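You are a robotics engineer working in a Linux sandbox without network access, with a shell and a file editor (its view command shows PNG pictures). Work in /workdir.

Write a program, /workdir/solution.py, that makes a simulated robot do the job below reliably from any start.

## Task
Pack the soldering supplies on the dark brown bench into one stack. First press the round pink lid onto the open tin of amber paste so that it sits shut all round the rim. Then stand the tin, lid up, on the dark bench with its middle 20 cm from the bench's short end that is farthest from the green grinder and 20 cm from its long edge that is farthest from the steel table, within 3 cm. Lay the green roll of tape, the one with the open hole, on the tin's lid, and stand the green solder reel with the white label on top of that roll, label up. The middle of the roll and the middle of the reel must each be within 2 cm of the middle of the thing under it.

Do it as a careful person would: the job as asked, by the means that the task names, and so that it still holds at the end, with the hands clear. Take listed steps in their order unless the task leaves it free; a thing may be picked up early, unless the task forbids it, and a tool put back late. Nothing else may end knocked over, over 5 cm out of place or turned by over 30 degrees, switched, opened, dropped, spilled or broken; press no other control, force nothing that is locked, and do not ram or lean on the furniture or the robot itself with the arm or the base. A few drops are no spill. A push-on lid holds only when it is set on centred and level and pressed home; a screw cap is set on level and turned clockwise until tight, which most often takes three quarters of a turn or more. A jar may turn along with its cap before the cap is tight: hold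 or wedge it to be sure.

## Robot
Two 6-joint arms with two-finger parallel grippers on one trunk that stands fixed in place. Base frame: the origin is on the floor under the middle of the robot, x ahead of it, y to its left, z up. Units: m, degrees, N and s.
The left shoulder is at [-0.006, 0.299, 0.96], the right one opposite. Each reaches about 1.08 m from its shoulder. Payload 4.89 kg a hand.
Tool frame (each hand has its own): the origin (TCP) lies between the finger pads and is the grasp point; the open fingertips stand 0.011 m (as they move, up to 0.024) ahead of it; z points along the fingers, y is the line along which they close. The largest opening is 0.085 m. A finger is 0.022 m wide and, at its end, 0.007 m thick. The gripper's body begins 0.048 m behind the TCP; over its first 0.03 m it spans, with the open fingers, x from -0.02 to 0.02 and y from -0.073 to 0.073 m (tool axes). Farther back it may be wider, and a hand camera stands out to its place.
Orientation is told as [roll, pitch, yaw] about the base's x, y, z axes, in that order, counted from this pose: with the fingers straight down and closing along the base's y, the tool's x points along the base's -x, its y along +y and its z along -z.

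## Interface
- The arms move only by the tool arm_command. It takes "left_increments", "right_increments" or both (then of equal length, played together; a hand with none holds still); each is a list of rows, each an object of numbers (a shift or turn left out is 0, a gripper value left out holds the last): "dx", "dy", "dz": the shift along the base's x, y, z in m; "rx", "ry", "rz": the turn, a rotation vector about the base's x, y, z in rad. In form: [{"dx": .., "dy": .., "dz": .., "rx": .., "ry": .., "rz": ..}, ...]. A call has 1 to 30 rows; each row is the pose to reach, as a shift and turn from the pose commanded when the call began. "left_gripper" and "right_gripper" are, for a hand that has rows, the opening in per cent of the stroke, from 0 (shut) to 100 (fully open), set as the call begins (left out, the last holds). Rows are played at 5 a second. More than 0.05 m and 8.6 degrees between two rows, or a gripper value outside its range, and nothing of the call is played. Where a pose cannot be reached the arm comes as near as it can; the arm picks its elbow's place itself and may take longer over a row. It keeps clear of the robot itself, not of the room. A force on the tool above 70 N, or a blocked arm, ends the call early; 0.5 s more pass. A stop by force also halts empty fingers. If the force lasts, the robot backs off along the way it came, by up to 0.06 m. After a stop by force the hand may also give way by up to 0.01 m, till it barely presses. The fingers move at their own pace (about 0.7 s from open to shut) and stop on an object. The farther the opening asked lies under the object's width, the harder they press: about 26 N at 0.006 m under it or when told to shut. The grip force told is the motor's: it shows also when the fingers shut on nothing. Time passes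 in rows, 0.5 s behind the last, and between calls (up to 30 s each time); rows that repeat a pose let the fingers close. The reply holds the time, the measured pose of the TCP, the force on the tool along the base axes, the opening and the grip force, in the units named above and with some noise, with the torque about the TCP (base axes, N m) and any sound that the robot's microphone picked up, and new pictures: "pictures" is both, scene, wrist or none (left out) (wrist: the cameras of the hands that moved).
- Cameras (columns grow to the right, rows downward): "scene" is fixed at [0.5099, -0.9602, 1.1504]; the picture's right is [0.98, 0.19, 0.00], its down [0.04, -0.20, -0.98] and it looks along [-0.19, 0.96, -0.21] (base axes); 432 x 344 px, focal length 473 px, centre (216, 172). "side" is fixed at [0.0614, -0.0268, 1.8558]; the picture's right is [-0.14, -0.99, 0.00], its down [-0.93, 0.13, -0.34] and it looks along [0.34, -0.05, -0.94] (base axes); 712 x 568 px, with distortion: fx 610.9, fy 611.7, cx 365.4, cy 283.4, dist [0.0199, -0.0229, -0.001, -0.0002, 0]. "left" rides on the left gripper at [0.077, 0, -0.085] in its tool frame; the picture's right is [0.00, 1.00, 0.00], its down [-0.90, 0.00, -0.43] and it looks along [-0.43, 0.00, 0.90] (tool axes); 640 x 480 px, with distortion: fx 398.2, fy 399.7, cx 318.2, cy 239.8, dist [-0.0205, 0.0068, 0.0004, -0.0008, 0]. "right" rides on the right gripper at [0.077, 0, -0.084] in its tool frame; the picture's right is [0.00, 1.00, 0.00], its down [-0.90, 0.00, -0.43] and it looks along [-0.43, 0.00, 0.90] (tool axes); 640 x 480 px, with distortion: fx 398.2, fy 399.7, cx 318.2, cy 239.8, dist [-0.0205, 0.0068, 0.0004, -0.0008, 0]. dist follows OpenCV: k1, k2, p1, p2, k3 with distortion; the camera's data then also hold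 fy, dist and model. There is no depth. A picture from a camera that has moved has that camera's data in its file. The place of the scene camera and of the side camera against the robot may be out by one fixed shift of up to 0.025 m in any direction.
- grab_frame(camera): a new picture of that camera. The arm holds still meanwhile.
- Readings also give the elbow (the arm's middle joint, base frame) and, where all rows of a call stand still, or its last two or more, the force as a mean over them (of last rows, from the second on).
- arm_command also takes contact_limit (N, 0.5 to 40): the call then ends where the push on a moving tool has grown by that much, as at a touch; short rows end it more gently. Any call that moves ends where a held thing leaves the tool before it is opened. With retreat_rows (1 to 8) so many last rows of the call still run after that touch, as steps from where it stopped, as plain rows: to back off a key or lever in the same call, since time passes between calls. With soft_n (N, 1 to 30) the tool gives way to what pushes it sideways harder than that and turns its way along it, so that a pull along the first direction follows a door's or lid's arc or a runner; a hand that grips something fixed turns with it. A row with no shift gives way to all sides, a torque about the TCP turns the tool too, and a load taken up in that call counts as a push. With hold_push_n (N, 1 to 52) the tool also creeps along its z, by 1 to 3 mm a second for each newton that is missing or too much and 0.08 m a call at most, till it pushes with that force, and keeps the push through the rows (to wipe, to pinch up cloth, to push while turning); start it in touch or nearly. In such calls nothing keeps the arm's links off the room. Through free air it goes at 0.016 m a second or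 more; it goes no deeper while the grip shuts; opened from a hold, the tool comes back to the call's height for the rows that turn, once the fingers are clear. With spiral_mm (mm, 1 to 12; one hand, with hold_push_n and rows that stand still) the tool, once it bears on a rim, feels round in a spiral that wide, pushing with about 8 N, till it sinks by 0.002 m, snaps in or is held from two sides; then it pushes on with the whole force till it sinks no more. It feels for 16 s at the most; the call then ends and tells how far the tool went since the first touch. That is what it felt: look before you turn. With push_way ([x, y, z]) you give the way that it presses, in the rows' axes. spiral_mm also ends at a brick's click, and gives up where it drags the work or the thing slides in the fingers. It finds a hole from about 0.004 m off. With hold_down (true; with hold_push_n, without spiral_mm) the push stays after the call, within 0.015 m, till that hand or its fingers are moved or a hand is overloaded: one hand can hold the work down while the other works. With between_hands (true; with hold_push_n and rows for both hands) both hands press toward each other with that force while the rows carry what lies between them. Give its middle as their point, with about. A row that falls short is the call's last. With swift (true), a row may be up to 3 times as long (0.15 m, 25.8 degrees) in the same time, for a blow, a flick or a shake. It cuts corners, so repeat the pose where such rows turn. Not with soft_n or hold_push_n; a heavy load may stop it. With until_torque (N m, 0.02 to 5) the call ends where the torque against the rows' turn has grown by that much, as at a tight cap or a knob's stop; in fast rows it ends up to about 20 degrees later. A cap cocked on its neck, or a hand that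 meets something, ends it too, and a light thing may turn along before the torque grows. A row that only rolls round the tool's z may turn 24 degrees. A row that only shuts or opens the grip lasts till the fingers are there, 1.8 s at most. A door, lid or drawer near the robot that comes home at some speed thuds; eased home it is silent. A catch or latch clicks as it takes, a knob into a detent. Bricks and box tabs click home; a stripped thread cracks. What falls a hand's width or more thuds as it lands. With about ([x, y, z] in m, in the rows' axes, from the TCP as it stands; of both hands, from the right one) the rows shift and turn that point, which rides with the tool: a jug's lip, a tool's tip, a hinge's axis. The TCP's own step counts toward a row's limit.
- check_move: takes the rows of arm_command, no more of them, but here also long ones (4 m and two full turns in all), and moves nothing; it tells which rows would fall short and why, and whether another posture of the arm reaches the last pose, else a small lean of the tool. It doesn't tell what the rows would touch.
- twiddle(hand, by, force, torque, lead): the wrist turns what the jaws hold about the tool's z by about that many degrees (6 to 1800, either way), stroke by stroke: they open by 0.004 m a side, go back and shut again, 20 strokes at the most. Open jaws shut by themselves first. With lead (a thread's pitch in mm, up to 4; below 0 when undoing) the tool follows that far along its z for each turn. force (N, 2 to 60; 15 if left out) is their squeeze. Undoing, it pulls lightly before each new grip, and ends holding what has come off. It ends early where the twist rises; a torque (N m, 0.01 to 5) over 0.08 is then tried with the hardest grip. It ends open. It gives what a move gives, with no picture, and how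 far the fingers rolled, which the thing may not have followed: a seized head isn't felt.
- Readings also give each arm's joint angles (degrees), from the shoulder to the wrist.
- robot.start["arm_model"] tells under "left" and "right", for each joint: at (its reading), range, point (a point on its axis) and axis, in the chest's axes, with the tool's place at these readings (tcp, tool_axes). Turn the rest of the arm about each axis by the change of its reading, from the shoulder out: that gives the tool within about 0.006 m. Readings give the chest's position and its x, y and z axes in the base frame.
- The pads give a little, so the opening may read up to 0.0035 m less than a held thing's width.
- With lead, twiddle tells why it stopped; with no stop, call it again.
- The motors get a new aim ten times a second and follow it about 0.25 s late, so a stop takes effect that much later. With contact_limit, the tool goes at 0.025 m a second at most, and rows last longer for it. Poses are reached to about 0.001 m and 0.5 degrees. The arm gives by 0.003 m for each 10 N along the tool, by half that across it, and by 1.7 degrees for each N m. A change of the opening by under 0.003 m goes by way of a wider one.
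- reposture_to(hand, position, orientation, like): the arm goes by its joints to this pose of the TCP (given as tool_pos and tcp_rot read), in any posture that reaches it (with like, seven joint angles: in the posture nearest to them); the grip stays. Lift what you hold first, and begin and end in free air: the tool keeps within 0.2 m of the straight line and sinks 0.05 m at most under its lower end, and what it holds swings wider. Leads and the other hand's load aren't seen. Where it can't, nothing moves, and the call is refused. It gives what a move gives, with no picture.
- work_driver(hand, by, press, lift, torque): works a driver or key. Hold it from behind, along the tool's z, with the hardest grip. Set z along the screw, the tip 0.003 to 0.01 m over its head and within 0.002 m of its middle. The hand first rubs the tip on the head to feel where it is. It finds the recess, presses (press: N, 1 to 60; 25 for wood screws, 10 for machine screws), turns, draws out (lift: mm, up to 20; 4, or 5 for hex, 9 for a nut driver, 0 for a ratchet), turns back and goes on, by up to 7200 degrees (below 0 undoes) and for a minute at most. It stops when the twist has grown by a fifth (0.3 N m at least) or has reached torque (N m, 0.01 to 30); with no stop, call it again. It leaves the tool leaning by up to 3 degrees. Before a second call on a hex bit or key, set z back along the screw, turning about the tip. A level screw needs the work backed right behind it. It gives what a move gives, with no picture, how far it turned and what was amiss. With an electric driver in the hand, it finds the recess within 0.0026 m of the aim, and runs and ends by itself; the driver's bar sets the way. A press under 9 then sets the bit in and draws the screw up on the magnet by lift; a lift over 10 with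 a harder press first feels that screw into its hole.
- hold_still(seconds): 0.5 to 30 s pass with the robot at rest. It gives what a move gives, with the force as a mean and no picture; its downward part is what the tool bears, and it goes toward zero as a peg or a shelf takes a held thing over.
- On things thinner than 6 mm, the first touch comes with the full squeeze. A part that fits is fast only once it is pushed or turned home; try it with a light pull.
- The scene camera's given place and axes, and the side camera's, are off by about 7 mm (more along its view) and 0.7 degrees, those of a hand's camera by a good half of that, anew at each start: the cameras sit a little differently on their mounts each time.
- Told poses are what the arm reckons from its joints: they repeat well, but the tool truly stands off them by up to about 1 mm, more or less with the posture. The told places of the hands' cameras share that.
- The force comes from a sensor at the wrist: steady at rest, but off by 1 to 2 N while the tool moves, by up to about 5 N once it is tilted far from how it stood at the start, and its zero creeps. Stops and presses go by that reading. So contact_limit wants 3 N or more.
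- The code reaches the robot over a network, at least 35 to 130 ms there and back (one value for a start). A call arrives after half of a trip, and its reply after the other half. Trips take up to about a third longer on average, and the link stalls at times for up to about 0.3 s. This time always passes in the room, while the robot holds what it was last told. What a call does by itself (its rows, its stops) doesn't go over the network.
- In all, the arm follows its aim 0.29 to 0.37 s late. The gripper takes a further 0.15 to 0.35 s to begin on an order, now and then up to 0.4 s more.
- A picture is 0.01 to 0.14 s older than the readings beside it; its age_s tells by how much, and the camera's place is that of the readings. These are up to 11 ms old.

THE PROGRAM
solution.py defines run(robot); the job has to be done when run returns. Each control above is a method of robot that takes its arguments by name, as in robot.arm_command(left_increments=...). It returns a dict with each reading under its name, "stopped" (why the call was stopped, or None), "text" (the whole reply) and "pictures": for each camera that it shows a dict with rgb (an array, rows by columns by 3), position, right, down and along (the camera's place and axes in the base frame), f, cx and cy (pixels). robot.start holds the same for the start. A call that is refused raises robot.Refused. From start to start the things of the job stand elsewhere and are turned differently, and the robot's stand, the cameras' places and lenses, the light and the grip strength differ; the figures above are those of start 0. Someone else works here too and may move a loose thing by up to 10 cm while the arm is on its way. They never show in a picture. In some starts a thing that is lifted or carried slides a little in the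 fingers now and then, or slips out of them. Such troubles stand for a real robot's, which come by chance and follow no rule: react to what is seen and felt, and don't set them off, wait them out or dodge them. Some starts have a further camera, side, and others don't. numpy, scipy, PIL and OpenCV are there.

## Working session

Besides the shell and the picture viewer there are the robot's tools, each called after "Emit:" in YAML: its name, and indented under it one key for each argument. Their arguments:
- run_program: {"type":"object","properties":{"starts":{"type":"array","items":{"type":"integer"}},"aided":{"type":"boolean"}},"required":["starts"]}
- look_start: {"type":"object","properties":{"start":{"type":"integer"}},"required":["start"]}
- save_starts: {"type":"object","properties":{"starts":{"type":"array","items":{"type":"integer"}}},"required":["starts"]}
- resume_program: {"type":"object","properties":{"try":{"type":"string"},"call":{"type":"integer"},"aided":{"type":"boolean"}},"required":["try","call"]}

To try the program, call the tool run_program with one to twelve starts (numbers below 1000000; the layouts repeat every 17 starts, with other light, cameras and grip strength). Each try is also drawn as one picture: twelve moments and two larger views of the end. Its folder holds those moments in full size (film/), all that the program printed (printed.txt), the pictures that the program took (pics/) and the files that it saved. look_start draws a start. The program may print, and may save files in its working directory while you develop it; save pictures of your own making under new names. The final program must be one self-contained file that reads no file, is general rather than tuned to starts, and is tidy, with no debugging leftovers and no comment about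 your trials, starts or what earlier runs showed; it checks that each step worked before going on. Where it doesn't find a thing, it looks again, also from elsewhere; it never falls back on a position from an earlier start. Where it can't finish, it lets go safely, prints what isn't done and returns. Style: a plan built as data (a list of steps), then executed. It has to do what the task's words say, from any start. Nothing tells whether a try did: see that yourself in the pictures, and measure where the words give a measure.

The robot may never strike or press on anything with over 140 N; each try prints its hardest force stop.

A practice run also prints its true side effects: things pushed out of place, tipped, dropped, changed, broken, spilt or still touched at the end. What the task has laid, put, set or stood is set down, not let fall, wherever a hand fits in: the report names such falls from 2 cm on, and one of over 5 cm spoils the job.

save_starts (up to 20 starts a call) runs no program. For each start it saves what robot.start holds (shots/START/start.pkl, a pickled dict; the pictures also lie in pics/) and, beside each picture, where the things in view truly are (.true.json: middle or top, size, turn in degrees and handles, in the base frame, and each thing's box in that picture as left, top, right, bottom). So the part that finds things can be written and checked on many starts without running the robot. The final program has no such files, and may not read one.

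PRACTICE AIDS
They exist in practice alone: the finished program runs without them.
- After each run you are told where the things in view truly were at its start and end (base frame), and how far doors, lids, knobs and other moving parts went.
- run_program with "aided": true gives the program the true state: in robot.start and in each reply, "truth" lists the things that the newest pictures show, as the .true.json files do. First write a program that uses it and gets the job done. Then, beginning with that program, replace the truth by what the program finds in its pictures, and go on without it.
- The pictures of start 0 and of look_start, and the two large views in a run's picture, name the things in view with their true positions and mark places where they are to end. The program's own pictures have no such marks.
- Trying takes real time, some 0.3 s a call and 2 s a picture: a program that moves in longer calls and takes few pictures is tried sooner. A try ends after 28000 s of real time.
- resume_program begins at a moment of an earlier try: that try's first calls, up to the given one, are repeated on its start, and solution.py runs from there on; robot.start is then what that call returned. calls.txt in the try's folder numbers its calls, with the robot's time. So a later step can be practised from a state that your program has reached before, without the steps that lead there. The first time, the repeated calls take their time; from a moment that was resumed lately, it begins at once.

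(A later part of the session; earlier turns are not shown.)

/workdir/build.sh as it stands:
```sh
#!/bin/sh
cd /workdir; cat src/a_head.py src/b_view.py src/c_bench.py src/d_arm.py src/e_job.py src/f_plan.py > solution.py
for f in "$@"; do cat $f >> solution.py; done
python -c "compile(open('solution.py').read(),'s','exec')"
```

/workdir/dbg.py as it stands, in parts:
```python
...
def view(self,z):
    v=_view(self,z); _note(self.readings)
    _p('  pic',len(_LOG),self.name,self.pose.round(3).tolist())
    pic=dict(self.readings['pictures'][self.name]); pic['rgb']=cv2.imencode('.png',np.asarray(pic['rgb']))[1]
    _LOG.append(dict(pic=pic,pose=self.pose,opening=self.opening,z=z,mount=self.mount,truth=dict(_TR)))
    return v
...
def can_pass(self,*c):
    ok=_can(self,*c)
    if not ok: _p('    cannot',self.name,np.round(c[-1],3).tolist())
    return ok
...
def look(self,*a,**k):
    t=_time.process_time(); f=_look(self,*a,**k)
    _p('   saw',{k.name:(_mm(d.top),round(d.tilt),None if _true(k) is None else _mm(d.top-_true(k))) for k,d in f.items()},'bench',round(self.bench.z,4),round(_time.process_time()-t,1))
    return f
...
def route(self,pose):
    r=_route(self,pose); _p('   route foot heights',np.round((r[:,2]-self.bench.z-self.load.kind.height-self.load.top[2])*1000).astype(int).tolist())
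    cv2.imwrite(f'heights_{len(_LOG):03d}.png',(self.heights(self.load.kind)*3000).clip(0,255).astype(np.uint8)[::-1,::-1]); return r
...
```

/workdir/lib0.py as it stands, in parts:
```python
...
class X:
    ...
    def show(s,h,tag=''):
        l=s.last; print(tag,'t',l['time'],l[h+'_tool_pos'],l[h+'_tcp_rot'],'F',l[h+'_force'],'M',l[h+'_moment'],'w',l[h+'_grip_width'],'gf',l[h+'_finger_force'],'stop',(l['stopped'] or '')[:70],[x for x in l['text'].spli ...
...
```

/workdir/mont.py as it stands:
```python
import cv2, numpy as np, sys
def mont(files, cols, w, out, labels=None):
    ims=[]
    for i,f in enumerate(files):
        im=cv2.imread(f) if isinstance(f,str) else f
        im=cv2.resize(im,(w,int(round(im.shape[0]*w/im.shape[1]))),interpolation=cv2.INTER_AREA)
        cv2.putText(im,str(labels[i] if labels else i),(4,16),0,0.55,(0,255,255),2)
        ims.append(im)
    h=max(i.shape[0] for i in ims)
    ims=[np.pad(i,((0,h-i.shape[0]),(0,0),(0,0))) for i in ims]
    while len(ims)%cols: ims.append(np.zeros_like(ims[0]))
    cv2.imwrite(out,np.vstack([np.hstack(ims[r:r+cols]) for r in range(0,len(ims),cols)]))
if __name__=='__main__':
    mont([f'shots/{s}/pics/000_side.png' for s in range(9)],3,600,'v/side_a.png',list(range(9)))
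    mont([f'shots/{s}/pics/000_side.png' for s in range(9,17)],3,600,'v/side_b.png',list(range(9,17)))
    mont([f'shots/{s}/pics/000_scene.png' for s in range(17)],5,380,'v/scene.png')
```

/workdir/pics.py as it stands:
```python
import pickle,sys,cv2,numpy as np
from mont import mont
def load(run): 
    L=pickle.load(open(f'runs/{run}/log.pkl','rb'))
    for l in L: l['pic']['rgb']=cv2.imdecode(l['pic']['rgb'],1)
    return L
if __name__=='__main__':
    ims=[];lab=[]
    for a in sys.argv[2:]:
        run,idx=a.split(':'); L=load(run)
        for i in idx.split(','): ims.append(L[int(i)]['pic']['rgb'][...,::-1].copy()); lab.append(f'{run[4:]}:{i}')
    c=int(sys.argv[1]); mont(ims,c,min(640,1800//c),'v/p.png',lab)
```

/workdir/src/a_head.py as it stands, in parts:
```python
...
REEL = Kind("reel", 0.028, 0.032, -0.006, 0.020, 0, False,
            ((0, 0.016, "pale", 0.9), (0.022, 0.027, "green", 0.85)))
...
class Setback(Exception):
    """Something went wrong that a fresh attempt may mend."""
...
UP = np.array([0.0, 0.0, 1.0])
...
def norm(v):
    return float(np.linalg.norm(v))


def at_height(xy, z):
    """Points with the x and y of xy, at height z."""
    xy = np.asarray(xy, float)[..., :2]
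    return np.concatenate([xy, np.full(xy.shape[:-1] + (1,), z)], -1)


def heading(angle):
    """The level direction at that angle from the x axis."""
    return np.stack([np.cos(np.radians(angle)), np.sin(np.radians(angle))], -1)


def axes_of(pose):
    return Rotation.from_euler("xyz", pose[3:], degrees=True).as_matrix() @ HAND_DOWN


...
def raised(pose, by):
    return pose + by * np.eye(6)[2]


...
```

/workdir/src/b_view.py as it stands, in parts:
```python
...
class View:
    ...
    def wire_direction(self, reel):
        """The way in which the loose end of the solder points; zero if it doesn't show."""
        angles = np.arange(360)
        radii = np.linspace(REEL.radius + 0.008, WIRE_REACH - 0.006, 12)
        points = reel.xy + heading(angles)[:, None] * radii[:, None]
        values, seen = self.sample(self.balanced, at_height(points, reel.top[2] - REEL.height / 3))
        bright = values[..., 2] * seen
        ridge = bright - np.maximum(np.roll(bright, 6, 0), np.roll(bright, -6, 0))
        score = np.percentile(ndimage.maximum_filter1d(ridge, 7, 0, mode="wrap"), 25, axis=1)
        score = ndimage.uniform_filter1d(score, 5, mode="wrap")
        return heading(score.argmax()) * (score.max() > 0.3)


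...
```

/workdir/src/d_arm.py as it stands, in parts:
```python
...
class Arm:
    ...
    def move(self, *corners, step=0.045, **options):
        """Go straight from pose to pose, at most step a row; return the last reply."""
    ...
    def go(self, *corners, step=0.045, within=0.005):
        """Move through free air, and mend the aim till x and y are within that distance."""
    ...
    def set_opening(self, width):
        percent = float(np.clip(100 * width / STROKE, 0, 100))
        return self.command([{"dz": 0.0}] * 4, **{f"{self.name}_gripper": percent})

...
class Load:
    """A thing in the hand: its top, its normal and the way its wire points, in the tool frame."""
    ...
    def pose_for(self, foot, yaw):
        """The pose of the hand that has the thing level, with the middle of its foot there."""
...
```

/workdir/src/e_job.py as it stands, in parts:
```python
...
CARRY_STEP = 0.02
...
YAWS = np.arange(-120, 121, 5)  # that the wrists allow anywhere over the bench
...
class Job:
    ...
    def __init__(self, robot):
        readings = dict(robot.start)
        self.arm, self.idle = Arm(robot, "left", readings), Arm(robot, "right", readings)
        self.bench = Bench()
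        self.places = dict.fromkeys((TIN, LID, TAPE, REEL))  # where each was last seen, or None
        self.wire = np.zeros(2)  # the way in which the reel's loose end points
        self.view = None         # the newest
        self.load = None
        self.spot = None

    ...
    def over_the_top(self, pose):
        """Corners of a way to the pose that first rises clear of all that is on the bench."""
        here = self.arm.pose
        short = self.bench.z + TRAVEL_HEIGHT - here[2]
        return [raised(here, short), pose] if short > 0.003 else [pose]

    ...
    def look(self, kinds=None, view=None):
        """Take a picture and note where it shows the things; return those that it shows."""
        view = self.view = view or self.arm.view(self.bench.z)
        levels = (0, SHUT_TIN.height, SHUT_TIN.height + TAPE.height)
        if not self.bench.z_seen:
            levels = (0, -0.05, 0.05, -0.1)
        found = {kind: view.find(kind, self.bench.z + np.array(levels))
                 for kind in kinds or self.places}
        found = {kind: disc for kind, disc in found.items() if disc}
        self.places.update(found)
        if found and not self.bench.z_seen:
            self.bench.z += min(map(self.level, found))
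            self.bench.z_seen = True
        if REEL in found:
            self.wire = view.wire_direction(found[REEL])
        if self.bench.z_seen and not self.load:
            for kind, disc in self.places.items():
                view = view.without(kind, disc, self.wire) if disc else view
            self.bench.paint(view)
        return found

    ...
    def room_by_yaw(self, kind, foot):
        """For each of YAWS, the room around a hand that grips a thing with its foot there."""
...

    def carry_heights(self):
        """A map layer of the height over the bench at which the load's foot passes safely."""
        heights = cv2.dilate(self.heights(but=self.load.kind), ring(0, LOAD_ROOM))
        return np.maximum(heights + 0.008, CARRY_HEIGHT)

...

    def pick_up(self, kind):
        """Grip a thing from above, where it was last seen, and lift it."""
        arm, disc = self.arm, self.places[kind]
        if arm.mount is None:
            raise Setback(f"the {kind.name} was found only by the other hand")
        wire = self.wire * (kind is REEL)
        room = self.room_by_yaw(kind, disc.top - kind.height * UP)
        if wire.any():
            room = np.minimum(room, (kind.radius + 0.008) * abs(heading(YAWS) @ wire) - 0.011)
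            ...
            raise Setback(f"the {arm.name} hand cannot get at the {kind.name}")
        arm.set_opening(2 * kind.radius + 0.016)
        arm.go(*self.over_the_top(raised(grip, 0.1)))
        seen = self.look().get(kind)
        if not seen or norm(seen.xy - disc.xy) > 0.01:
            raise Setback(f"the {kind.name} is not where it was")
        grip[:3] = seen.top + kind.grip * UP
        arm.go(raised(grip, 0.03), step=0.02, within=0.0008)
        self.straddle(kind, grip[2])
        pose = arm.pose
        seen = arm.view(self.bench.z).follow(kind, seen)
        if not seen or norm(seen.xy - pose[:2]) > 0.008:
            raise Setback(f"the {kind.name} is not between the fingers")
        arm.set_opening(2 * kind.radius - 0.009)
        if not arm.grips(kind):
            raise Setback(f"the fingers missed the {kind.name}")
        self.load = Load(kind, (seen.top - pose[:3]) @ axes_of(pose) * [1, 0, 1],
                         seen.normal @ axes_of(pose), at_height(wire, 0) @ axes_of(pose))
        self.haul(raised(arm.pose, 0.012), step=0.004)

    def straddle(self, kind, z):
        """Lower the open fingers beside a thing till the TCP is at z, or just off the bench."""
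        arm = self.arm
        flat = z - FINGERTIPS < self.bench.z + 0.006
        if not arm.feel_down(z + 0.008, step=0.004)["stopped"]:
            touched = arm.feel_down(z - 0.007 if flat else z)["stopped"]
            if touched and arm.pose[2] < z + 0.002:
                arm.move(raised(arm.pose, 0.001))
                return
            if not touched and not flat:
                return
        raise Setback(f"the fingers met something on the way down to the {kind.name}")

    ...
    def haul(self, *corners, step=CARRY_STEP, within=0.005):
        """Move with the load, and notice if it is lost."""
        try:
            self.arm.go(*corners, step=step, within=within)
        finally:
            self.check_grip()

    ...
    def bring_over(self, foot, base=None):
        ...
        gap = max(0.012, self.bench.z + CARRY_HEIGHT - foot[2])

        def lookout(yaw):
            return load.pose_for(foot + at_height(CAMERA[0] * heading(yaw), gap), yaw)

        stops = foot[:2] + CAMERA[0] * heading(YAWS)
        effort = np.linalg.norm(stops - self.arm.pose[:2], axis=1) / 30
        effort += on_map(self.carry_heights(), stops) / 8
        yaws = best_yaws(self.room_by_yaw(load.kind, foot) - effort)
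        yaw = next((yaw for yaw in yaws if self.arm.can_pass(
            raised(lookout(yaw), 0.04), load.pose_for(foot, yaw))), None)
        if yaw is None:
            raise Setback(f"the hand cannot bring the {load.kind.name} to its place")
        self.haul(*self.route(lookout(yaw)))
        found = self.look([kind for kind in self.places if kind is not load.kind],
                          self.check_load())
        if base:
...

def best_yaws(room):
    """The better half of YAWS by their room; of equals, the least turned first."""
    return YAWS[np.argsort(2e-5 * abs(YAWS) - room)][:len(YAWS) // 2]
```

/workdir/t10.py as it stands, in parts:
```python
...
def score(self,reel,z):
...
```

View /workdir/v/p.png

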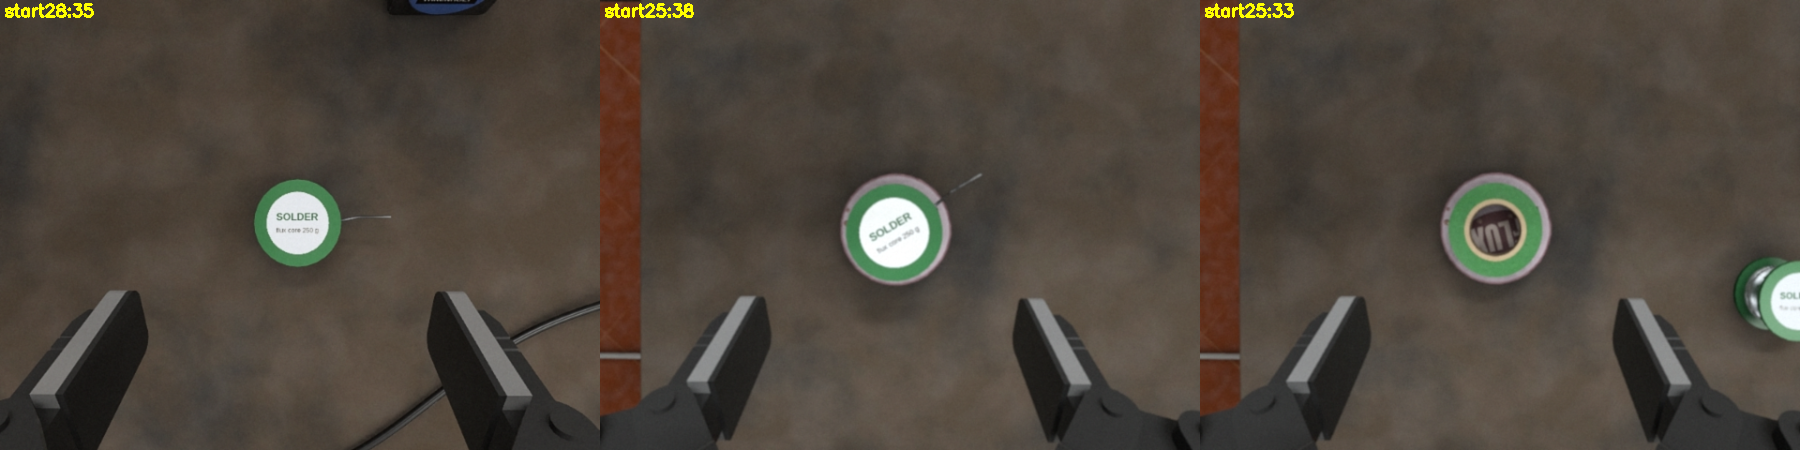

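```bash
cd /workdir && cat > ed.py <<'E'
def sub(f,a,b):
    f=f'/workdir/src/{f}.py'; s=open(f).read(); assert s.count(a)==1,(f,a,s.count(a)); open(f,'w').write(s.replace(a,b))
E
python - <<'E'
from ed import sub
sub('b_view','''solder points; zero if it doesn't show."""''','''solder points; None if it doesn't show."""''')
sub('b_view','''reel.top[2] - REEL.height / 3))''','''reel.top[2] - 0.003))''')
sub('b_view','''        return heading(score.argmax()) * (score.max() > 0.3)''','''        return heading(score.argmax()) if score.max() > 0.12 else None''')
sub('e_job','''        if REEL in found:
            self.wire = view.wire_direction(found[REEL])
''','''        wire = view.wire_direction(found[REEL]) if REEL in found else None
        if wire is not None:
            self.wire = wire
''')
sub('e_job','''        self.view = None         # the newest
''','''        self.view = None         # the newest
        self.bumps = []          # poses at which the open fingers met something
''')
s=open('src/e_job.py').read()
a=s.index('    def pick_up(self, kind):'); b=s.index('        self.straddle(kind, grip[2])')
s=s[:a]+'''    def grip_pose(self, kind):
        """The pose in which the hand can best grip a thing, where it was last seen."""
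        disc = self.places[kind]
        room = self.room_by_yaw(kind, disc.top - kind.height * UP)
        if kind is REEL and self.wire.any():
            room = np.minimum(room, (kind.radius + 0.008) * abs(heading(YAWS) @ self.wire) - 0.011)
        # The fingers close across a lean, and keep off places at which they met something.
        room -= 0.1 * abs(heading(YAWS + 90) @ disc.normal[:2])
        for bump in self.bumps:
            if norm(bump[:2] - disc.xy) < 0.01:
                room -= 0.03 * (abs(heading(YAWS) @ heading(bump[5])) > 0.85)
        for yaw in self.best_yaws(room):
            pose = np.r_[disc.top + kind.grip * UP, 0, 0, yaw]
            if self.arm.can_pass(*self.over_the_top(raised(pose, 0.1)), pose):
                return pose
        raise Setback(f"the {self.arm.name} hand cannot get at the {kind.name}")

    def pick_up(self, kind):
        """Grip a thing from above and lift it."""
        arm, expected = self.arm, self.places[kind]
        if arm.mount is None:
            raise Setback(f"the {kind.name} was found only by the other hand")
        arm.set_opening(2 * kind.radius + 0.016)
        arm.go(*self.over_the_top(raised(self.grip_pose(kind), 0.1)))
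        seen = self.look().get(kind)
        if not seen or norm(seen.xy - expected.xy) > 0.01:
            raise Setback(f"the {kind.name} is not where it was")
        grip = self.grip_pose(kind)
        arm.go(raised(grip, 0.09), raised(grip, 0.03), step=0.02, within=0.0008)
'''+s[b:]
s=s[:s.index('\n\ndef best_yaws(room):')]
open('src/e_job.py','w').write(s)
sub('e_job','''        self.load = Load(kind, (seen.top - pose[:3]) @ axes_of(pose) * [1, 0, 1],
                         seen.normal @ axes_of(pose), at_height(wire, 0) @ axes_of(pose))
''','''        axes, wire = axes_of(pose), at_height(self.wire, 0) * (kind is REEL)
        self.load = Load(kind, (seen.top - pose[:3]) @ axes * [1, 0, 1], seen.normal @ axes,
                         wire @ axes)
''')
sub('e_job','''        raise Setback(f"the fingers met something on''','''        self.bumps.append(arm.pose)
        raise Setback(f"the fingers met something on''')
sub('e_job','''        yaws = best_yaws(''','''        yaws = self.best_yaws(''')
sub('e_job','''    def carry_heights(self):''','''    def best_yaws(self, room):
        """The better half of YAWS by their room; of equals, the one nearest the hand's first."""
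        return YAWS[np.argsort(2e-5 * abs(YAWS - self.arm.pose[5]) - room)][:len(YAWS) // 2]

    def carry_heights(self):''')
E
./build.sh dbg.py; grep -h -E "route foot|follow|cannot" runs/015_start{24,27,32}/trace.txt | cut -c1-200
```

```text
    cannot right [0.649, -0.2, 1.287, 0.0, 25.0, 0.0]
    cannot right [0.635, -0.175, 1.287, 0.0, 25.0, 60.0]
    cannot right [0.649, 0.12, 1.287, 0.0, 25.0, 0.0]
    cannot right [0.635, 0.145, 1.287, 0.0, 25.0, 60.0]
    cannot right [0.619, 0.12, 1.206, 0.0, 20.0, 0.0]
    cannot right [0.619, 0.119, 1.206, 0.0, 20.0, 60.0]
    cannot right [0.449, 0.12, 1.287, 0.0, 25.0, 0.0]
    cannot right [0.435, 0.145, 1.287, 0.0, 25.0, 60.0]
   follow lid (96, 0.6, [0.4, 0.5, -1.5])
   route foot heights [40, 40, 40, 40, 40, 40, 40, 40, 40, 40, 40, 40, 40]
   follow lid (90, 0.4, [0.0, 0.0, -2.6])
   route foot heights [40, 40, 40, 40, 41]
   follow lid (90, 0.3, [-0.2, -0.0, 0.1])
   follow shut tin (90, 0.3, [1.4, 0.2, -2.2])
   route foot heights [40, 40, 40, 40, 40]
   follow shut tin (83, 0.8, [0.2, 0.4, -0.9])
   route foot heights [40, 40, 40, 40, 40]
   follow shut tin (84, 0.3, [-0.2, -0.1, 0.4])
   follow tape (120, 0.2, [0.1, 0.9, -0.0])
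   route foot heights [40, 40, 40, 40, 40, 40, 40, 40, 40]
   follow tape (120, 0.7, [0.2, 0.3, -0.1])
   route foot heights [40, 40, 40, 40, 40]
   follow tape (120, 0.1, [0.0, 0.0, -0.0])
   follow reel (120, 0.1, [0.2, -0.0, -0.6])
    cannot right [0.403, -0.151, 0.911, -0.249, -0.085, 120.0]
    cannot right [0.403, -0.151, 0.911, -0.249, -0.085, 115.0]
    cannot right [0.403, -0.151, 0.911, -0.249, -0.085, 110.0]
    cannot right [0.403, -0.151, 0.911, -0.249, -0.085, 105.0]
   route foot heights [40, 40, 40, 40, 40, 51, 51, 51, 51, 51, 51, 51, 51, 51, 51, 51, 51, 51, 51, 51, 51, 51, 51, 51, 52, 54, 55]
   follow reel (120, 0.4, [-0.2, 0.1, -0.1])
   route foot heights [56, 56, 56, 56, 56]
   follow reel (120, 0.3, [-0.1, -0.0, -0.0])
    cannot right [0.649, -0.2, 1.286, 0.0, 25.0, 0.0]
    cannot right [0.635, -0.175, 1.286, 0.0, 25.0, 60.0]
    cannot right [0.649, 0.12, 1.286, 0.0, 25.0, 0.0]
    cannot right [0.635, 0.145, 1.286, 0.0, 25.0, 60.0]
    cannot right [0.619, 0.12, 1.205, 0.0, 20.0, 0.0]
    cannot right [0.619, 0.119, 1.205, 0.0, 20.0, 60.0]
    cannot right [0.449, 0.12, 1.286, 0.0, 25.0, 0.0]
    cannot right [0.435, 0.145, 1.286, 0.0, 25.0, 60.0]
   follow lid (102, 0.3, [1.1, 0.0, -1.8])
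   route foot heights [40, 40, 40, 40, 40, 40, 40, 40, 40, 40, 40, 40, 40, 40, 40, 40, 40]
   follow lid (85, 1.0, [-0.1, -0.6, -1.2])
   route foot heights [40, 40, 40, 40, 40]
   follow lid (92, 0.4, [-0.1, 0.2, -0.3])
   follow shut tin (86, 0.5, [0.9, -0.2, -1.3])
   route foot heights [40, 40, 40, 40, 40, 40, 40, 40, 40, 40, 40, 40, 40, 40, 40, 40, 40]
   follow shut tin (73, 0.2, [-0.0, -0.1, -0.4])
   route foot heights [40, 40, 40, 40, 40]
   follow shut tin (76, 0.3, [-0.1, -0.1, 0.1])
   follow tape (120, 0.2, [-0.1, 0.1, 0.6])
   route foot heights [40, 40, 40, 40, 40, 40, 40, 40, 40, 40, 40, 40, 40, 40, 40, 40, 40]
   follow tape (120, 0.2, [0.1, -0.0, -0.1])
   route foot heights [40, 40, 40, 40, 40]
   follow tape (120, 0.1, [-0.0, -0.0, 0.1])
   follow reel (120, 0.1, [-0.1, -0.4, 0.4])
   route foot heights [78, 78, 40, 40, 40, 40, 40, 40, 40, 40, 40, 40, 40, 40, 40, 40, 42, 44, 46, 48, 50, 52, 54]
   follow reel (120, 0.2, [-0.2, -0.2, -0.5])
   route foot heights [54, 54, 54, 54, 54]
   follow reel (120, 0.2, [0.0, 0.1, 0.1])
    cannot right [0.649, -0.2, 1.283, 0.0, 25.0, 0.0]
    cannot right [0.635, -0.175, 1.283, 0.0, 25.0, 60.0]
    cannot right [0.649, 0.12, 1.283, 0.0, 25.0, 0.0]
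    cannot right [0.635, 0.145, 1.283, 0.0, 25.0, 60.0]
    cannot right [0.619, 0.12, 1.202, 0.0, 20.0, 0.0]
    cannot right [0.619, 0.119, 1.202, 0.0, 20.0, 60.0]
    cannot right [0.449, 0.12, 1.283, 0.0, 25.0, 0.0]
    cannot right [0.435, 0.145, 1.283, 0.0, 25.0, 60.0]
   follow lid (93, 0.5, [0.6, -0.5, -1.4])
   route foot heights [41, 41, 41, 41, 41, 41, 41, 41, 40, 40, 40, 40, 40, 40, 40, 40, 41, 41, 41, 41, 41, 41]
   follow lid (92, 0.2, [-0.0, 0.1, -2.0])
   route foot heights [41, 41, 41, 40, 40]
   follow lid (90, 0.2, [-0.1, 0.2, 0.1])
   follow shut tin (83, 0.2, [1.1, -0.0, -1.2])
   route foot heights [40, 40, 40, 40, 40, 40, 40, 40, 40, 40, 40, 40, 40]
   follow shut tin (81, 0.4, [0.1, 0.0, -0.5])
   route foot heights [40, 40, 40, 40, 40]
   follow shut tin (39, 1.2, [2.6, 0.4, -12.8])
   follow tape (120, 0.2, [-0.0, -0.0, 0.5])
   route foot heights [40, 40, 40, 40, 40, 40, 40, 40, 40, 40, 40, 40, 40, 40, 40, 40, 40, 40, 40]
   follow tape (120, 0.2, [0.1, 0.1, -0.2])
   route foot heights [40, 40, 40, 40, 40]
   follow tape (120, 0.2, [-0.1, 0.1, -0.0])
   follow reel None
```

```bash
cd /workdir && grep -B8 -A16 "follow shut tin (39" runs/015_start32/trace.txt | cut -c1-200; python pics.py 3 015_start32:21,22,23
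```

```text
  pic 22 right [0.471, -0.026, 0.902, 0.1, -0.3, 75.0]
   follow shut tin (81, 0.4, [0.1, 0.0, -0.5])
   load [-0.7, -0.1, -1.1] [-0.2, -0.3]
   saw {} bench 0.8392 0.7
   route foot heights [40, 40, 40, 40, 40]
    t 121.0 7 {} [0.4525, -0.0999, 0.876, -1.5, -0.3, 74.8] F [-0.3, -0.3, 14.5] w 0.0731 10.4  
    t 122.6 1 {} [0.4534, -0.1001, 0.8737, -1.3, -0.2, 75.1] F [4.3, -2.5, 23.7] w 0.076 16.7  
  pic 23 right [0.453, -0.1, 0.874, -1.3, -0.2, 75.1]
   follow shut tin (39, 1.2, [2.6, 0.4, -12.8])
   load [-1.7, -2.2, 11.7] [0.6, -2.2]
    t 124.4 3 {} [0.4462, -0.0987, 0.8776, -1.8, 0.5, 75.1] F [-0.2, 0.9, 0.3] w 0.0731 0.1 stopped in row 3 (right hand): the held thing left the tool; 
## Setback: the shut tin slipped out of the fingers
recover []
let_go []
    t 126.0 5 {} [0.4457, -0.099, 0.897, -1.8, 0.5, 75.1] F [-0.8, 0.8, -0.2] w 0.0708 0.0  
    t 127.3 3 {} [0.4458, -0.099, 0.9769, -1.6, 0.6, 75.1] F [0.2, 0.7, 0.0] w 0.0708 0.0  
    t 129.2 4 {'right_gripper': 99.99999999999999} [0.4458, -0.099, 0.9769, -1.6, 0.6, 75.1] F [-0.1, 0.5, 0.0] w 0.0847 0.1  
## Step: lay the tape on the lid
locate ['tape']
    t 132.5 12 {} [0.3351, -0.1433, 1.0097, -0.1, 25.0, -0.1] F [-0.5, 0.3, 0.5] w 0.0847 0.1  
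  pic 24 right [0.335, -0.143, 1.01, -0.1, 25.0, -0.1]
   saw {'tape': ([303.9, -142.8, 859.3], 0, [-0.1, 0.2, 0.3]), 'shut tin': ([452.0, -100.2, 867.0], 0, [-2.0, -0.2, 3.0])} bench 0.8392 1.1
locate ['shut tin']
    t 135.2 4 {} [0.4843, -0.1002, 1.0087, -0.1, 25.2, 0.1] F [-1.2, 0.7, 0.8] w 0.0847 0.2  
  pic 25 right [0.484, -0.1, 1.009, -0.1, 25.2, 0.1]
```

View /workdir/v/p.png

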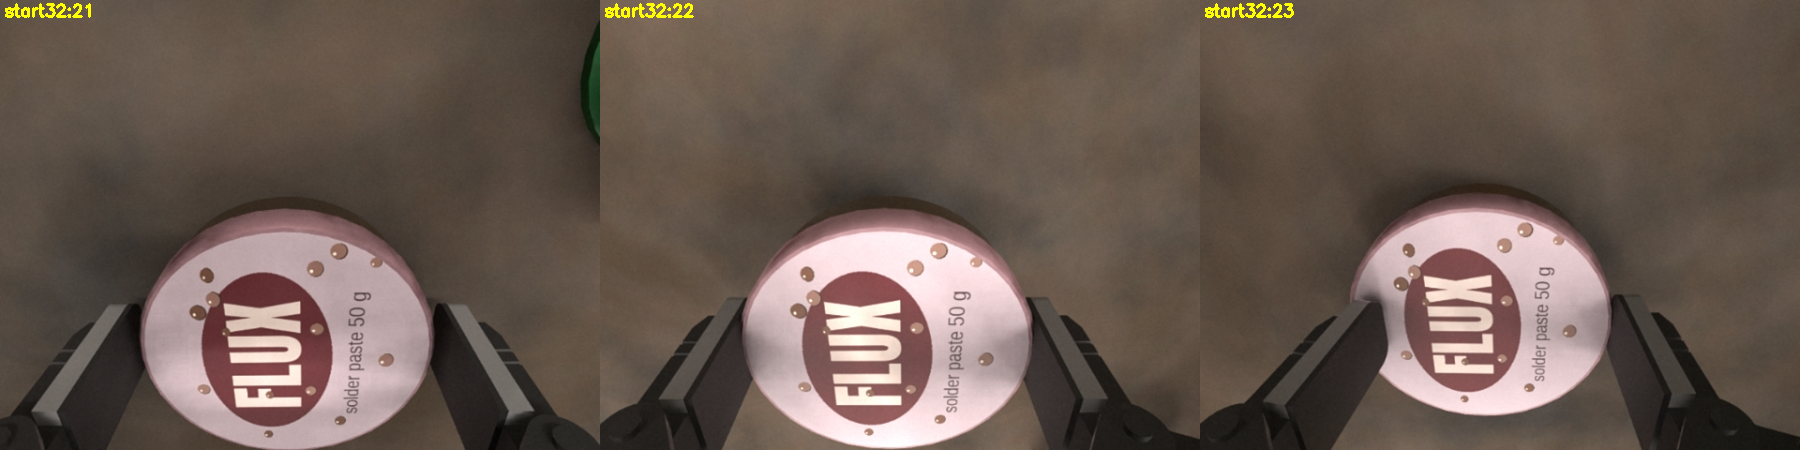

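```bash
cd /workdir && python - <<'E'
from ed import sub
sub('d_arm','''    def go(self, *corners, step=0.045, within=0.005):''','''    def go(self, *corners, within=0.005, **options):''')
sub('d_arm','''self.move(*corners, step=step)["stopped"]''','''self.move(*corners, **options)["stopped"]''')
sub('e_job','''    def haul(self, *corners, step=CARRY_STEP, within=0.005):''','''    def haul(self, *corners, step=CARRY_STEP, **options):''')
sub('e_job','''self.arm.go(*corners, step=step, within=within)''','''self.arm.go(*corners, step=step, **options)''')
sub('e_job','''        self.haul(*self.route(load.pose_for(foot + gap * UP, yaw)),
                  load.pose_for(foot + 0.008 * UP, yaw))
''','''        self.haul(*self.route(load.pose_for(foot + gap * UP, yaw)))
        self.haul(load.pose_for(foot + 0.008 * UP, yaw), step=0.005, contact_limit=6)
''')
E
./build.sh dbg.py && echo ok
```

```text
ok
```

Emit:
run_program:
  starts: [32,17,18,19,20,21,22,23,26,31]
  aided: true

```text
start 32: the program ran to its end; ended at 246 s after 218 calls; force stops 0; side effects: none; picture: runs/016_start32/film.png
truly, at the start (base frame, m): flux tin middle [0.459, 0.031, 0.85], turned 168.0 degrees; side bench top [0.45, 0.03, 0.84], turned 90.0 degrees; insulating tape middle [0.304, -0.143, 0.849], turned 42.0 degrees; flux tin lid middle [0.3, 0.18, 0.842], turned 90.0 degrees; solder reel middle [0.385, 0.148, 0.856], turned 90.0 degrees; power supply cord middle [0.637, 0.277, 0.852]; power supply plug middle [0.72, -0.1, 0.88], turned -180.0 degrees; tape measure middle [0.3, 0.36, 0.873], turned 90.0 degrees; soldering station plug middle [0.86, -0.1, 0.88], turned 180.0 degrees; soldering station cord middle [0.852, 0.428, 0.854]
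truly, at the end (base frame, m): flux tin middle [0.452, -0.102, 0.85], turned -117.0 degrees; side bench top [0.45, 0.03, 0.84], turned 90.0 degrees; insulating tape middle [0.452, -0.101, 0.873], turned -73.0 degrees; flux tin lid middle [0.452, -0.102, 0.862], turned -76.0 degrees; solder reel middle [0.45, -0.113, 0.899], turned -95.0 degrees
Setback: the tape is not between the fingers
The stack is done.

start 17: the program ran to its end; ended at 229 s after 196 calls; force stops 0; side effects: none; picture: runs/016_start17/film.png
truly, at the start (base frame, m): flux tin middle [0.423, -0.229, 0.85], turned 147.0 degrees; side bench top [0.4, -0.02, 0.84], turned 90.0 degrees; insulating tape middle [0.262, -0.266, 0.849], turned 57.0 degrees; flux tin lid middle [0.3, -0.03, 0.842], turned 90.0 degrees; solder reel middle [0.443, 0.195, 0.856], turned 90.0 degrees; power supply plug middle [0.67, -0.15, 0.88], turned -180.0 degrees; power supply cord middle [0.587, 0.227, 0.852]; tape measure middle [0.3, 0.15, 0.873], turned 90.0 degrees; soldering station plug middle [0.81, -0.15, 0.88], turned -180.0 degrees
truly, at the end (base frame, m): flux tin middle [0.4, -0.149, 0.85], turned 77.0 degrees; side bench top [0.4, -0.02, 0.84], turned 90.0 degrees; insulating tape middle [0.4, -0.148, 0.873], turned -63.0 degrees; flux tin lid middle [0.4, -0.149, 0.862], turned 130.0 degrees; solder reel middle [0.393, -0.158, 0.899], turned -125.0 degrees
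The stack is done.

start 18: the program ran to its end; ended at 318 s after 277 calls; force stops 0; side effects: none; picture: runs/016_start18/film.png
truly, at the start (base frame, m): flux tin middle [0.509, -0.321, 0.85], turned 73.0 degrees; side bench top [0.4, -0.07, 0.84], turned 90.0 degrees; insulating tape middle [0.382, -0.323, 0.849], turned 175.0 degrees; flux tin lid middle [0.3, -0.105, 0.842], turned 90.0 degrees; solder reel middle [0.468, 0.129, 0.856], turned 90.0 degrees; power supply plug middle [0.67, -0.2, 0.88], turned -180.0 degrees; power supply cord middle [0.587, 0.177, 0.852]; soldering station plug middle [0.81, -0.2, 0.88], turned -180.0 degrees; tape measure middle [0.3, 0.075, 0.873], turned 90.0 degrees
truly, at the end (base frame, m): flux tin middle [0.401, -0.199, 0.85], turned 38.0 degrees; side bench top [0.4, -0.07, 0.84], turned 90.0 degrees; insulating tape middle [0.402, -0.198, 0.873], turned 81.0 degrees; flux tin lid middle [0.401, -0.198, 0.862], turned 166.0 degrees; solder reel middle [0.393, -0.207, 0.899], turned -133.0 degrees
Setback: the lid slipped out of the fingers
Setback: the reel slipped out of the fingers
Setback: the reel slipped out of the fingers
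The stack is done.

start 19: the program ran to its end; ended at 269 s after 228 calls; force stops 0; side effects: none; picture: runs/016_start19/film.png
truly, at the start (base frame, m): flux tin middle [0.568, -0.196, 0.85], turned -144.0 degrees; side bench top [0.45, -0.02, 0.84], turned 90.0 degrees; insulating tape middle [0.349, -0.071, 0.849], turned 166.0 degrees; flux tin lid middle [0.35, 0.037, 0.842], turned 90.0 degrees; solder reel middle [0.426, 0.092, 0.856], turned 90.0 degrees; power supply cord middle [0.637, 0.227, 0.852]; tape measure middle [0.35, 0.217, 0.873], turned 90.0 degrees; power supply plug middle [0.72, -0.15, 0.88], turned -180.0 degrees; soldering station plug middle [0.86, -0.15, 0.88], turned -180.0 degrees
truly, at the end (base frame, m): flux tin middle [0.452, -0.149, 0.85], turned -155.0 degrees; side bench top [0.45, -0.02, 0.84], turned 90.0 degrees; insulating tape middle [0.452, -0.149, 0.873], turned -78.0 degrees; flux tin lid middle [0.452, -0.149, 0.862], turned 169.0 degrees; solder reel middle [0.449, -0.16, 0.899], turned -105.0 degrees
Setback: the fingers met something on the way down to the tape
The stack is done.

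start 20: the program ran to its end; ended at 227 s after 196 calls; force stops 0; side effects: none; picture: runs/016_start20/film.png
truly, at the start (base frame, m): flux tin middle [0.399, 0.019, 0.85], turned 96.0 degrees; side bench top [0.4, -0.02, 0.84], turned 90.0 degrees; insulating tape middle [0.255, -0.031, 0.849], turned -14.0 degrees; flux tin lid middle [0.3, 0.087, 0.842], turned 90.0 degrees; solder reel middle [0.448, 0.208, 0.856], turned 90.0 degrees; power supply cord middle [0.587, 0.227, 0.852]; power supply plug middle [0.67, -0.15, 0.88], turned -180.0 degrees; tape measure middle [0.3, 0.267, 0.873], turned 90.0 degrees; soldering station plug middle [0.81, -0.15, 0.88], turned 180.0 degrees; soldering station cord middle [0.802, 0.378, 0.854]
truly, at the end (base frame, m): flux tin middle [0.399, -0.151, 0.85], turned 169.0 degrees; side bench top [0.4, -0.02, 0.84], turned 90.0 degrees; insulating tape middle [0.4, -0.151, 0.873], turned 106.0 degrees; flux tin lid middle [0.399, -0.151, 0.862], turned -96.0 degrees; solder reel middle [0.393, -0.16, 0.899], turned -125.0 degrees
The stack is done.

start 21: the program ran to its end; ended at 269 s after 229 calls; force stops 0; side effects: none; picture: runs/016_start21/film.png
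truly, at the start (base frame, m): flux tin middle [0.38, -0.049, 0.85], turned 113.0 degrees; side bench top [0.4, -0.02, 0.84], turned 90.0 degrees; insulating tape middle [0.238, -0.185, 0.849], turned 157.0 degrees; flux tin lid middle [0.3, 0.095, 0.842], turned 90.0 degrees; solder reel middle [0.231, 0.196, 0.856], turned 90.0 degrees; power supply cord middle [0.587, 0.227, 0.852]; power supply plug middle [0.67, -0.15, 0.88], turned -180.0 degrees; soldering station plug middle [0.81, -0.15, 0.88], turned 180.0 degrees; tape measure middle [0.3, 0.275, 0.873], turned 90.0 degrees; grinder plug middle [0.95, -0.15, 0.88], turned -180.0 degrees; soldering station cord middle [0.802, 0.378, 0.854]
truly, at the end (base frame, m): flux tin middle [0.398, -0.151, 0.85], turned -152.0 degrees; side bench top [0.4, -0.02, 0.84], turned 90.0 degrees; insulating tape middle [0.398, -0.15, 0.873], turned 37.0 degrees; flux tin lid middle [0.398, -0.151, 0.862], turned -78.0 degrees; solder reel middle [0.397, -0.162, 0.899], turned -95.0 degrees
The stack is done.

start 22: the program ran to its end; ended at 220 s after 197 calls; force stops 0; side effects: none; picture: runs/016_start22/film.png
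truly, at the start (base frame, m): flux tin middle [0.435, 0.061, 0.85], turned 172.0 degrees; side bench top [0.4, -0.02, 0.84], turned 90.0 degrees; insulating tape middle [0.322, -0.048, 0.849], turned 77.0 degrees; flux tin lid middle [0.264, 0.13, 0.842], turned 90.0 degrees; solder reel middle [0.332, 0.08, 0.856], turned 90.0 degrees; power supply cord middle [0.587, 0.227, 0.852]; power supply plug middle [0.67, -0.15, 0.88], turned -180.0 degrees; tape measure middle [0.264, 0.31, 0.873], turned 90.0 degrees; soldering station plug middle [0.81, -0.15, 0.88], turned 180.0 degrees; soldering station cord middle [0.802, 0.378, 0.854]
truly, at the end (base frame, m): flux tin middle [0.401, -0.149, 0.85], turned -124.0 degrees; side bench top [0.4, -0.02, 0.84], turned 90.0 degrees; insulating tape middle [0.402, -0.152, 0.873], turned -169.0 degrees; flux tin lid middle [0.401, -0.149, 0.862], turned -80.0 degrees; solder reel middle [0.4, -0.164, 0.899], turned -95.0 degrees
The stack is done.

start 23: the program ran to its end; ended at 234 s after 200 calls; force stops 0; side effects: none; picture: runs/016_start23/film.png
truly, at the start (base frame, m): flux tin middle [0.551, -0.248, 0.85], turned 1.0 degrees; side bench top [0.45, -0.07, 0.84], turned 90.0 degrees; insulating tape middle [0.356, -0.276, 0.849], turned 14.0 degrees; flux tin lid middle [0.35, -0.091, 0.842], turned 90.0 degrees; solder reel middle [0.494, 0.071, 0.856], turned 90.0 degrees; power supply cord middle [0.637, 0.177, 0.852]; tape measure middle [0.35, 0.089, 0.873], turned 90.0 degrees; power supply plug middle [0.72, -0.2, 0.88], turned -180.0 degrees; soldering station plug middle [0.86, -0.2, 0.88], turned -180.0 degrees
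truly, at the end (base frame, m): flux tin middle [0.45, -0.199, 0.85], turned -14.0 degrees; side bench top [0.45, -0.07, 0.84], turned 90.0 degrees; insulating tape middle [0.451, -0.198, 0.873], turned -106.0 degrees; flux tin lid middle [0.45, -0.199, 0.862], turned -170.0 degrees; solder reel middle [0.444, -0.208, 0.899], turned -125.0 degrees
The stack is done.

start 26: the program ran to its end; ended at 215 s after 195 calls; force stops 0; side effects: none; picture: runs/016_start26/film.png
truly, at the start (base frame, m): flux tin middle [0.266, -0.118, 0.85], turned 62.0 degrees; side bench top [0.4, -0.02, 0.84], turned 90.0 degrees; insulating tape middle [0.473, -0.261, 0.849], turned 140.0 degrees; flux tin lid middle [0.3, -0.004, 0.842], turned 90.0 degrees; solder reel middle [0.368, 0.222, 0.856], turned 90.0 degrees; power supply cord middle [0.587, 0.227, 0.852]; power supply plug middle [0.67, -0.15, 0.88], turned -180.0 degrees; tape measure middle [0.3, 0.176, 0.873], turned 90.0 degrees; soldering station plug middle [0.81, -0.15, 0.88], turned 180.0 degrees; soldering station cord middle [0.802, 0.378, 0.854]
truly, at the end (base frame, m): flux tin middle [0.4, -0.151, 0.85], turned -178.0 degrees; side bench top [0.4, -0.02, 0.84], turned 90.0 degrees; insulating tape middle [0.4, -0.152, 0.873], turned 95.0 degrees; flux tin lid middle [0.4, -0.151, 0.862], turned -75.0 degrees; solder reel middle [0.394, -0.141, 0.899], turned 120.0 degrees
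The stack is done.

start 31: the program ran to its end; ended at 230 s after 199 calls; force stops 0; side effects: none; picture: runs/016_start31/film.png
truly, at the start (base frame, m): flux tin middle [0.646, -0.071, 0.85], turned 17.0 degrees; side bench top [0.6, 0.08, 0.84], turned 90.0 degrees; insulating tape middle [0.512, -0.172, 0.849], turned -137.0 degrees; flux tin lid middle [0.5, 0.044, 0.842], turned 90.0 degrees; solder reel middle [0.638, 0.183, 0.856], turned 90.0 degrees; power supply cord middle [0.787, 0.327, 0.852]; tape measure middle [0.5, 0.224, 0.873], turned 90.0 degrees; soldering station cord middle [1.002, 0.478, 0.854]
truly, at the end (base frame, m): flux tin middle [0.6, -0.049, 0.85], turned 7.0 degrees; side bench top [0.6, 0.08, 0.84], turned 90.0 degrees; insulating tape middle [0.6, -0.048, 0.873], turned 113.0 degrees; flux tin lid middle [0.6, -0.049, 0.862], turned 170.0 degrees; solder reel middle [0.592, -0.058, 0.899], turned -126.0 degrees
The stack is done.
```

```bash
cd /workdir; grep -v -E "^    t |^  pic|cannot" runs/016_start21/trace.txt | cut -c1-170 | tail -42; echo ======; grep -B3 "slipped" runs/016_start18/trace.txt | cut -c1-220; echo =====; grep -A28 "Step: lay the tape" runs/016_start22/trace.txt | tail -8 | cut -c1-200;  grep -A50 "Step: lay the tape" runs/016_start22/trace.txt | tail -22 | cut -c1-200
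```

```text
   follow tape (120, 0.1, [0.2, 0.4, -0.0])
   load [0.0, -0.0, 3.2] [0.3, -0.0]
bring_over [[0.397, -0.1515, 0.8646], 'shut tin']
   route foot heights [40, 40, 40, 40, 40, 40, 40, 40, 40, 40, 40, 40, 40, 40, 40, 40, 40, 40, 40]
   follow tape (120, 0.2, [-0.3, 0.3, -0.2])
   load [0.1, -0.4, 3.4] [0.3, -0.0]
   saw {'shut tin': ([398.6, -150.6, 864.3], 0, [0.6, 0.4, 0.3])} bench 0.8397 0.7
   route foot heights [40, 40, 40, 40, 40]
   follow tape (120, 0.1, [-0.0, -0.1, 0.1])
   load [0.0, -0.3, 3.3] [0.3, -0.1]
touch_down [0.8643]
let_go []
inspect_stack []
   saw {'tape': ([398.8, -150.6, 882.8], 0, [0.8, -0.6, -0.2])} bench 0.8397 0.7
## Step: stand the reel on the tape
change_arms []
calibrate ['reel']
locate ['reel']
   saw {'reel': ([225.6, 180.2, 870.8], 0, [-5.4, 0.2, -1.2])} bench 0.8397 0.6
   mount [73.3, 0.2, -88.6, -0.5, -5.6, 7.6] bench 0.8396722010388036
locate ['reel']
   saw {'reel': ([231.4, 179.8, 873.5], 0, [0.4, -0.2, 1.5])} bench 0.8397 0.8
locate ['tape']
   saw {'tape': ([398.5, -150.8, 884.3], 0, [0.5, -0.8, 1.3])} bench 0.8397 0.9
pick_up ['reel']
   saw {'reel': ([230.7, 181.0, 872.6], 0, [-0.3, 1.0, 0.6])} bench 0.8397 0.9
straddle ['reel', 0.8666]
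   follow reel (120, 0.2, [-0.3, -0.1, -1.0])
   load [-0.2, -0.0, -5.5] [0.2, -0.3]
bring_over [[0.3985, -0.1508, 0.8843], 'tape']
   route foot heights [40, 40, 40, 40, 40, 40, 40, 40, 40, 40, 40, 40, 40, 53, 53, 53, 53, 53, 53, 53, 53, 53, 53, 53, 53, 53, 55, 57]
   follow reel (120, 0.9, [0.4, 0.1, -0.3])
   load [-0.3, -0.4, -5.2] [0.7, 0.2]
   saw {'tape': ([398.2, -150.4, 883.9], 0, [0.2, -0.4, 0.9])} bench 0.8397 0.8
   route foot heights [56, 56, 56, 56, 56]
   follow reel (120, 0.3, [0.0, 0.1, 0.1])
   load [-0.4, -0.4, -5.3] [0.8, 0.2]
touch_down [0.8839]
let_go []
inspect_stack []
   saw {'reel': ([398.3, -146.4, 915.7], 0, [-0.1, -0.3, 0.7])} bench 0.8397 1.0
## The stack is done.
======
bring_over [[0.509, -0.3205, 0.8592], 'open tin']
   route foot heights [40, 40, 40, 40, 40, 40, 40, 40, 40, 40, 40, 40, 40, 40, 40, 40, 40, 40]
    t 64.9 19 {} [0.4587, -0.1643, 0.894, 0.3, 0.0, 38.8] F [-1.8, -0.1, -0.4] w 0.0715 0.2 stopped in row 13 (right hand): the held thing left the tool 
## Setback: the lid slipped out of the fingers
--
bring_over [[0.4016, -0.1982, 0.8821], 'tape']
   route foot heights [40, 40, 40, 40, 40, 40, 40, 40, 40, 40, 40, 40, 40, 40, 40, 41, 43, 45, 47, 49, 51, 53, 55]
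    t 228.9 24 {} [0.4982, 0.0767, 0.9056, -0.1, 0.0, -52.7] F [-0.6, -0.5, 0.3] w 0.0467 0.1 stopped in row 9 (right hand): the held thing left the tool; 
## Setback: the reel slipped out of the fingers
--
bring_over [[0.4017, -0.1982, 0.8823], 'tape']
   route foot heights [40, 40, 40, 40, 40, 40, 40, 40, 40, 40, 40, 40, 40, 40, 42, 44, 46, 49, 51, 53, 55]
    t 260.7 22 {} [0.5021, 0.075, 0.9067, 0.1, 0.2, -57.9] F [0.3, -0.4, -0.4] w 0.0475 0.0 stopped in row 8 (right hand): the held thing left the tool; 
## Setback: the reel slipped out of the fingers
=====
    t 143.0 4 {} [0.3232, -0.0469, 0.8736, 0.1, 0.0, 0.0] F [-0.2, -0.1, -0.6] w 0.0598 20.8  
   load [0.8, -0.0, 2.8] [0.2, 0.0]
bring_over [[0.4013, -0.1493, 0.8646], 'shut tin']
   route foot heights [40, 40, 40, 40, 40, 40, 40, 40, 40, 40, 40, 40, 40, 40, 40, 40, 40, 40, 40]
    t 148.9 20 {} [0.3684, -0.0793, 0.9015, 0.0, 0.3, 114.8] F [-0.3, 0.0, -0.5] w 0.0598 21.4  
  pic 29 right [0.368, -0.079, 0.902, 0.0, 0.3, 114.8]
   follow tape (120, 0.3, [0.1, 0.2, -0.0])
   load [0.7, -0.1, 2.8] [0.2, 0.3]
   saw {'reel': ([337.4, 47.9, 855.8], 0, [5.4, -16.1, -16.2]), 'shut tin': ([401.5, -151.6, 863.6], 17, [0.5, -2.6, -0.4])} bench 0.8398 0.6
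   route foot heights [40, 40, 40, 40, 40]
    t 152.0 5 {} [0.401, -0.1508, 0.9017, 0.0, 0.3, 115.2] F [0.1, -0.3, -0.1] w 0.0598 21.1  
    t 153.0 2 {'contact_limit': 6} [0.4014, -0.1506, 0.8939, 0.5, 0.1, 115.2] F [-0.1, -0.3, 0.0] w 0.0598 21.1  
  pic 30 right [0.401, -0.151, 0.894, 0.5, 0.1, 115.2]
   follow tape (120, 0.2, [0.0, -0.1, -0.1])
   load [0.8, -0.1, 2.9] [0.2, 0.3]
    t 153.9 1 {} [0.4012, -0.1516, 0.8916, 0.5, 0.1, 114.8] F [0.0, -0.4, 0.1] w 0.0598 21.5  
touch_down [0.8636]
    t 156.1 30 {'contact_limit': 4.0} [0.4015, -0.1515, 0.8858, 0.4, 0.1, 114.7] F [0.6, -0.1, 0.5] w 0.0598 22.0 stopped in row 8 (right hand): the force on the tool changed 
let_go []
    t 158.0 4 {'right_gripper': 89.1764705882353} [0.4015, -0.1515, 0.8858, 0.4, 0.1, 114.7] F [0.4, 0.0, 0.6] w 0.0763 0.1  
    t 159.6 5 {} [0.4012, -0.1514, 0.9059, 0.4, 0.1, 114.7] F [0.0, -0.2, -0.3] w 0.0763 0.1  
    t 160.8 3 {} [0.4014, -0.1515, 0.9852, 0.3, 0.1, 114.7] F [0.0, -0.2, -0.2] w 0.0763 0.0  
    t 162.7 4 {'right_gripper': 99.99999999999999} [0.4014, -0.1515, 0.9852, 0.3, 0.1, 114.7] F [-0.2, -0.1, 0.0] w 0.0851 0.1  
inspect_stack []
    t 166.8 17 {} [0.4326, -0.1488, 1.0105, -0.2, 25.1, -0.1] F [0.3, -1.4, -0.4] w 0.0851 0.1  
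  pic 31 right [0.433, -0.149, 1.01, -0.2, 25.1, -0.1]
   saw {'tape': ([402.0, -152.0, 882.7], 0, [-0.0, -0.0, -0.3]), 'reel': ([332.9, 63.1, 872.1], 0, [0.9, -0.9, 0.1])} bench 0.8398 0.7
## Step: stand the reel on the tape
locate ['reel']
    t 170.2 5 {} [0.3646, 0.0622, 1.0107, 0.2, 25.1, 0.3] F [0.3, -1.7, 0.0] w 0.0851 0.0  
```

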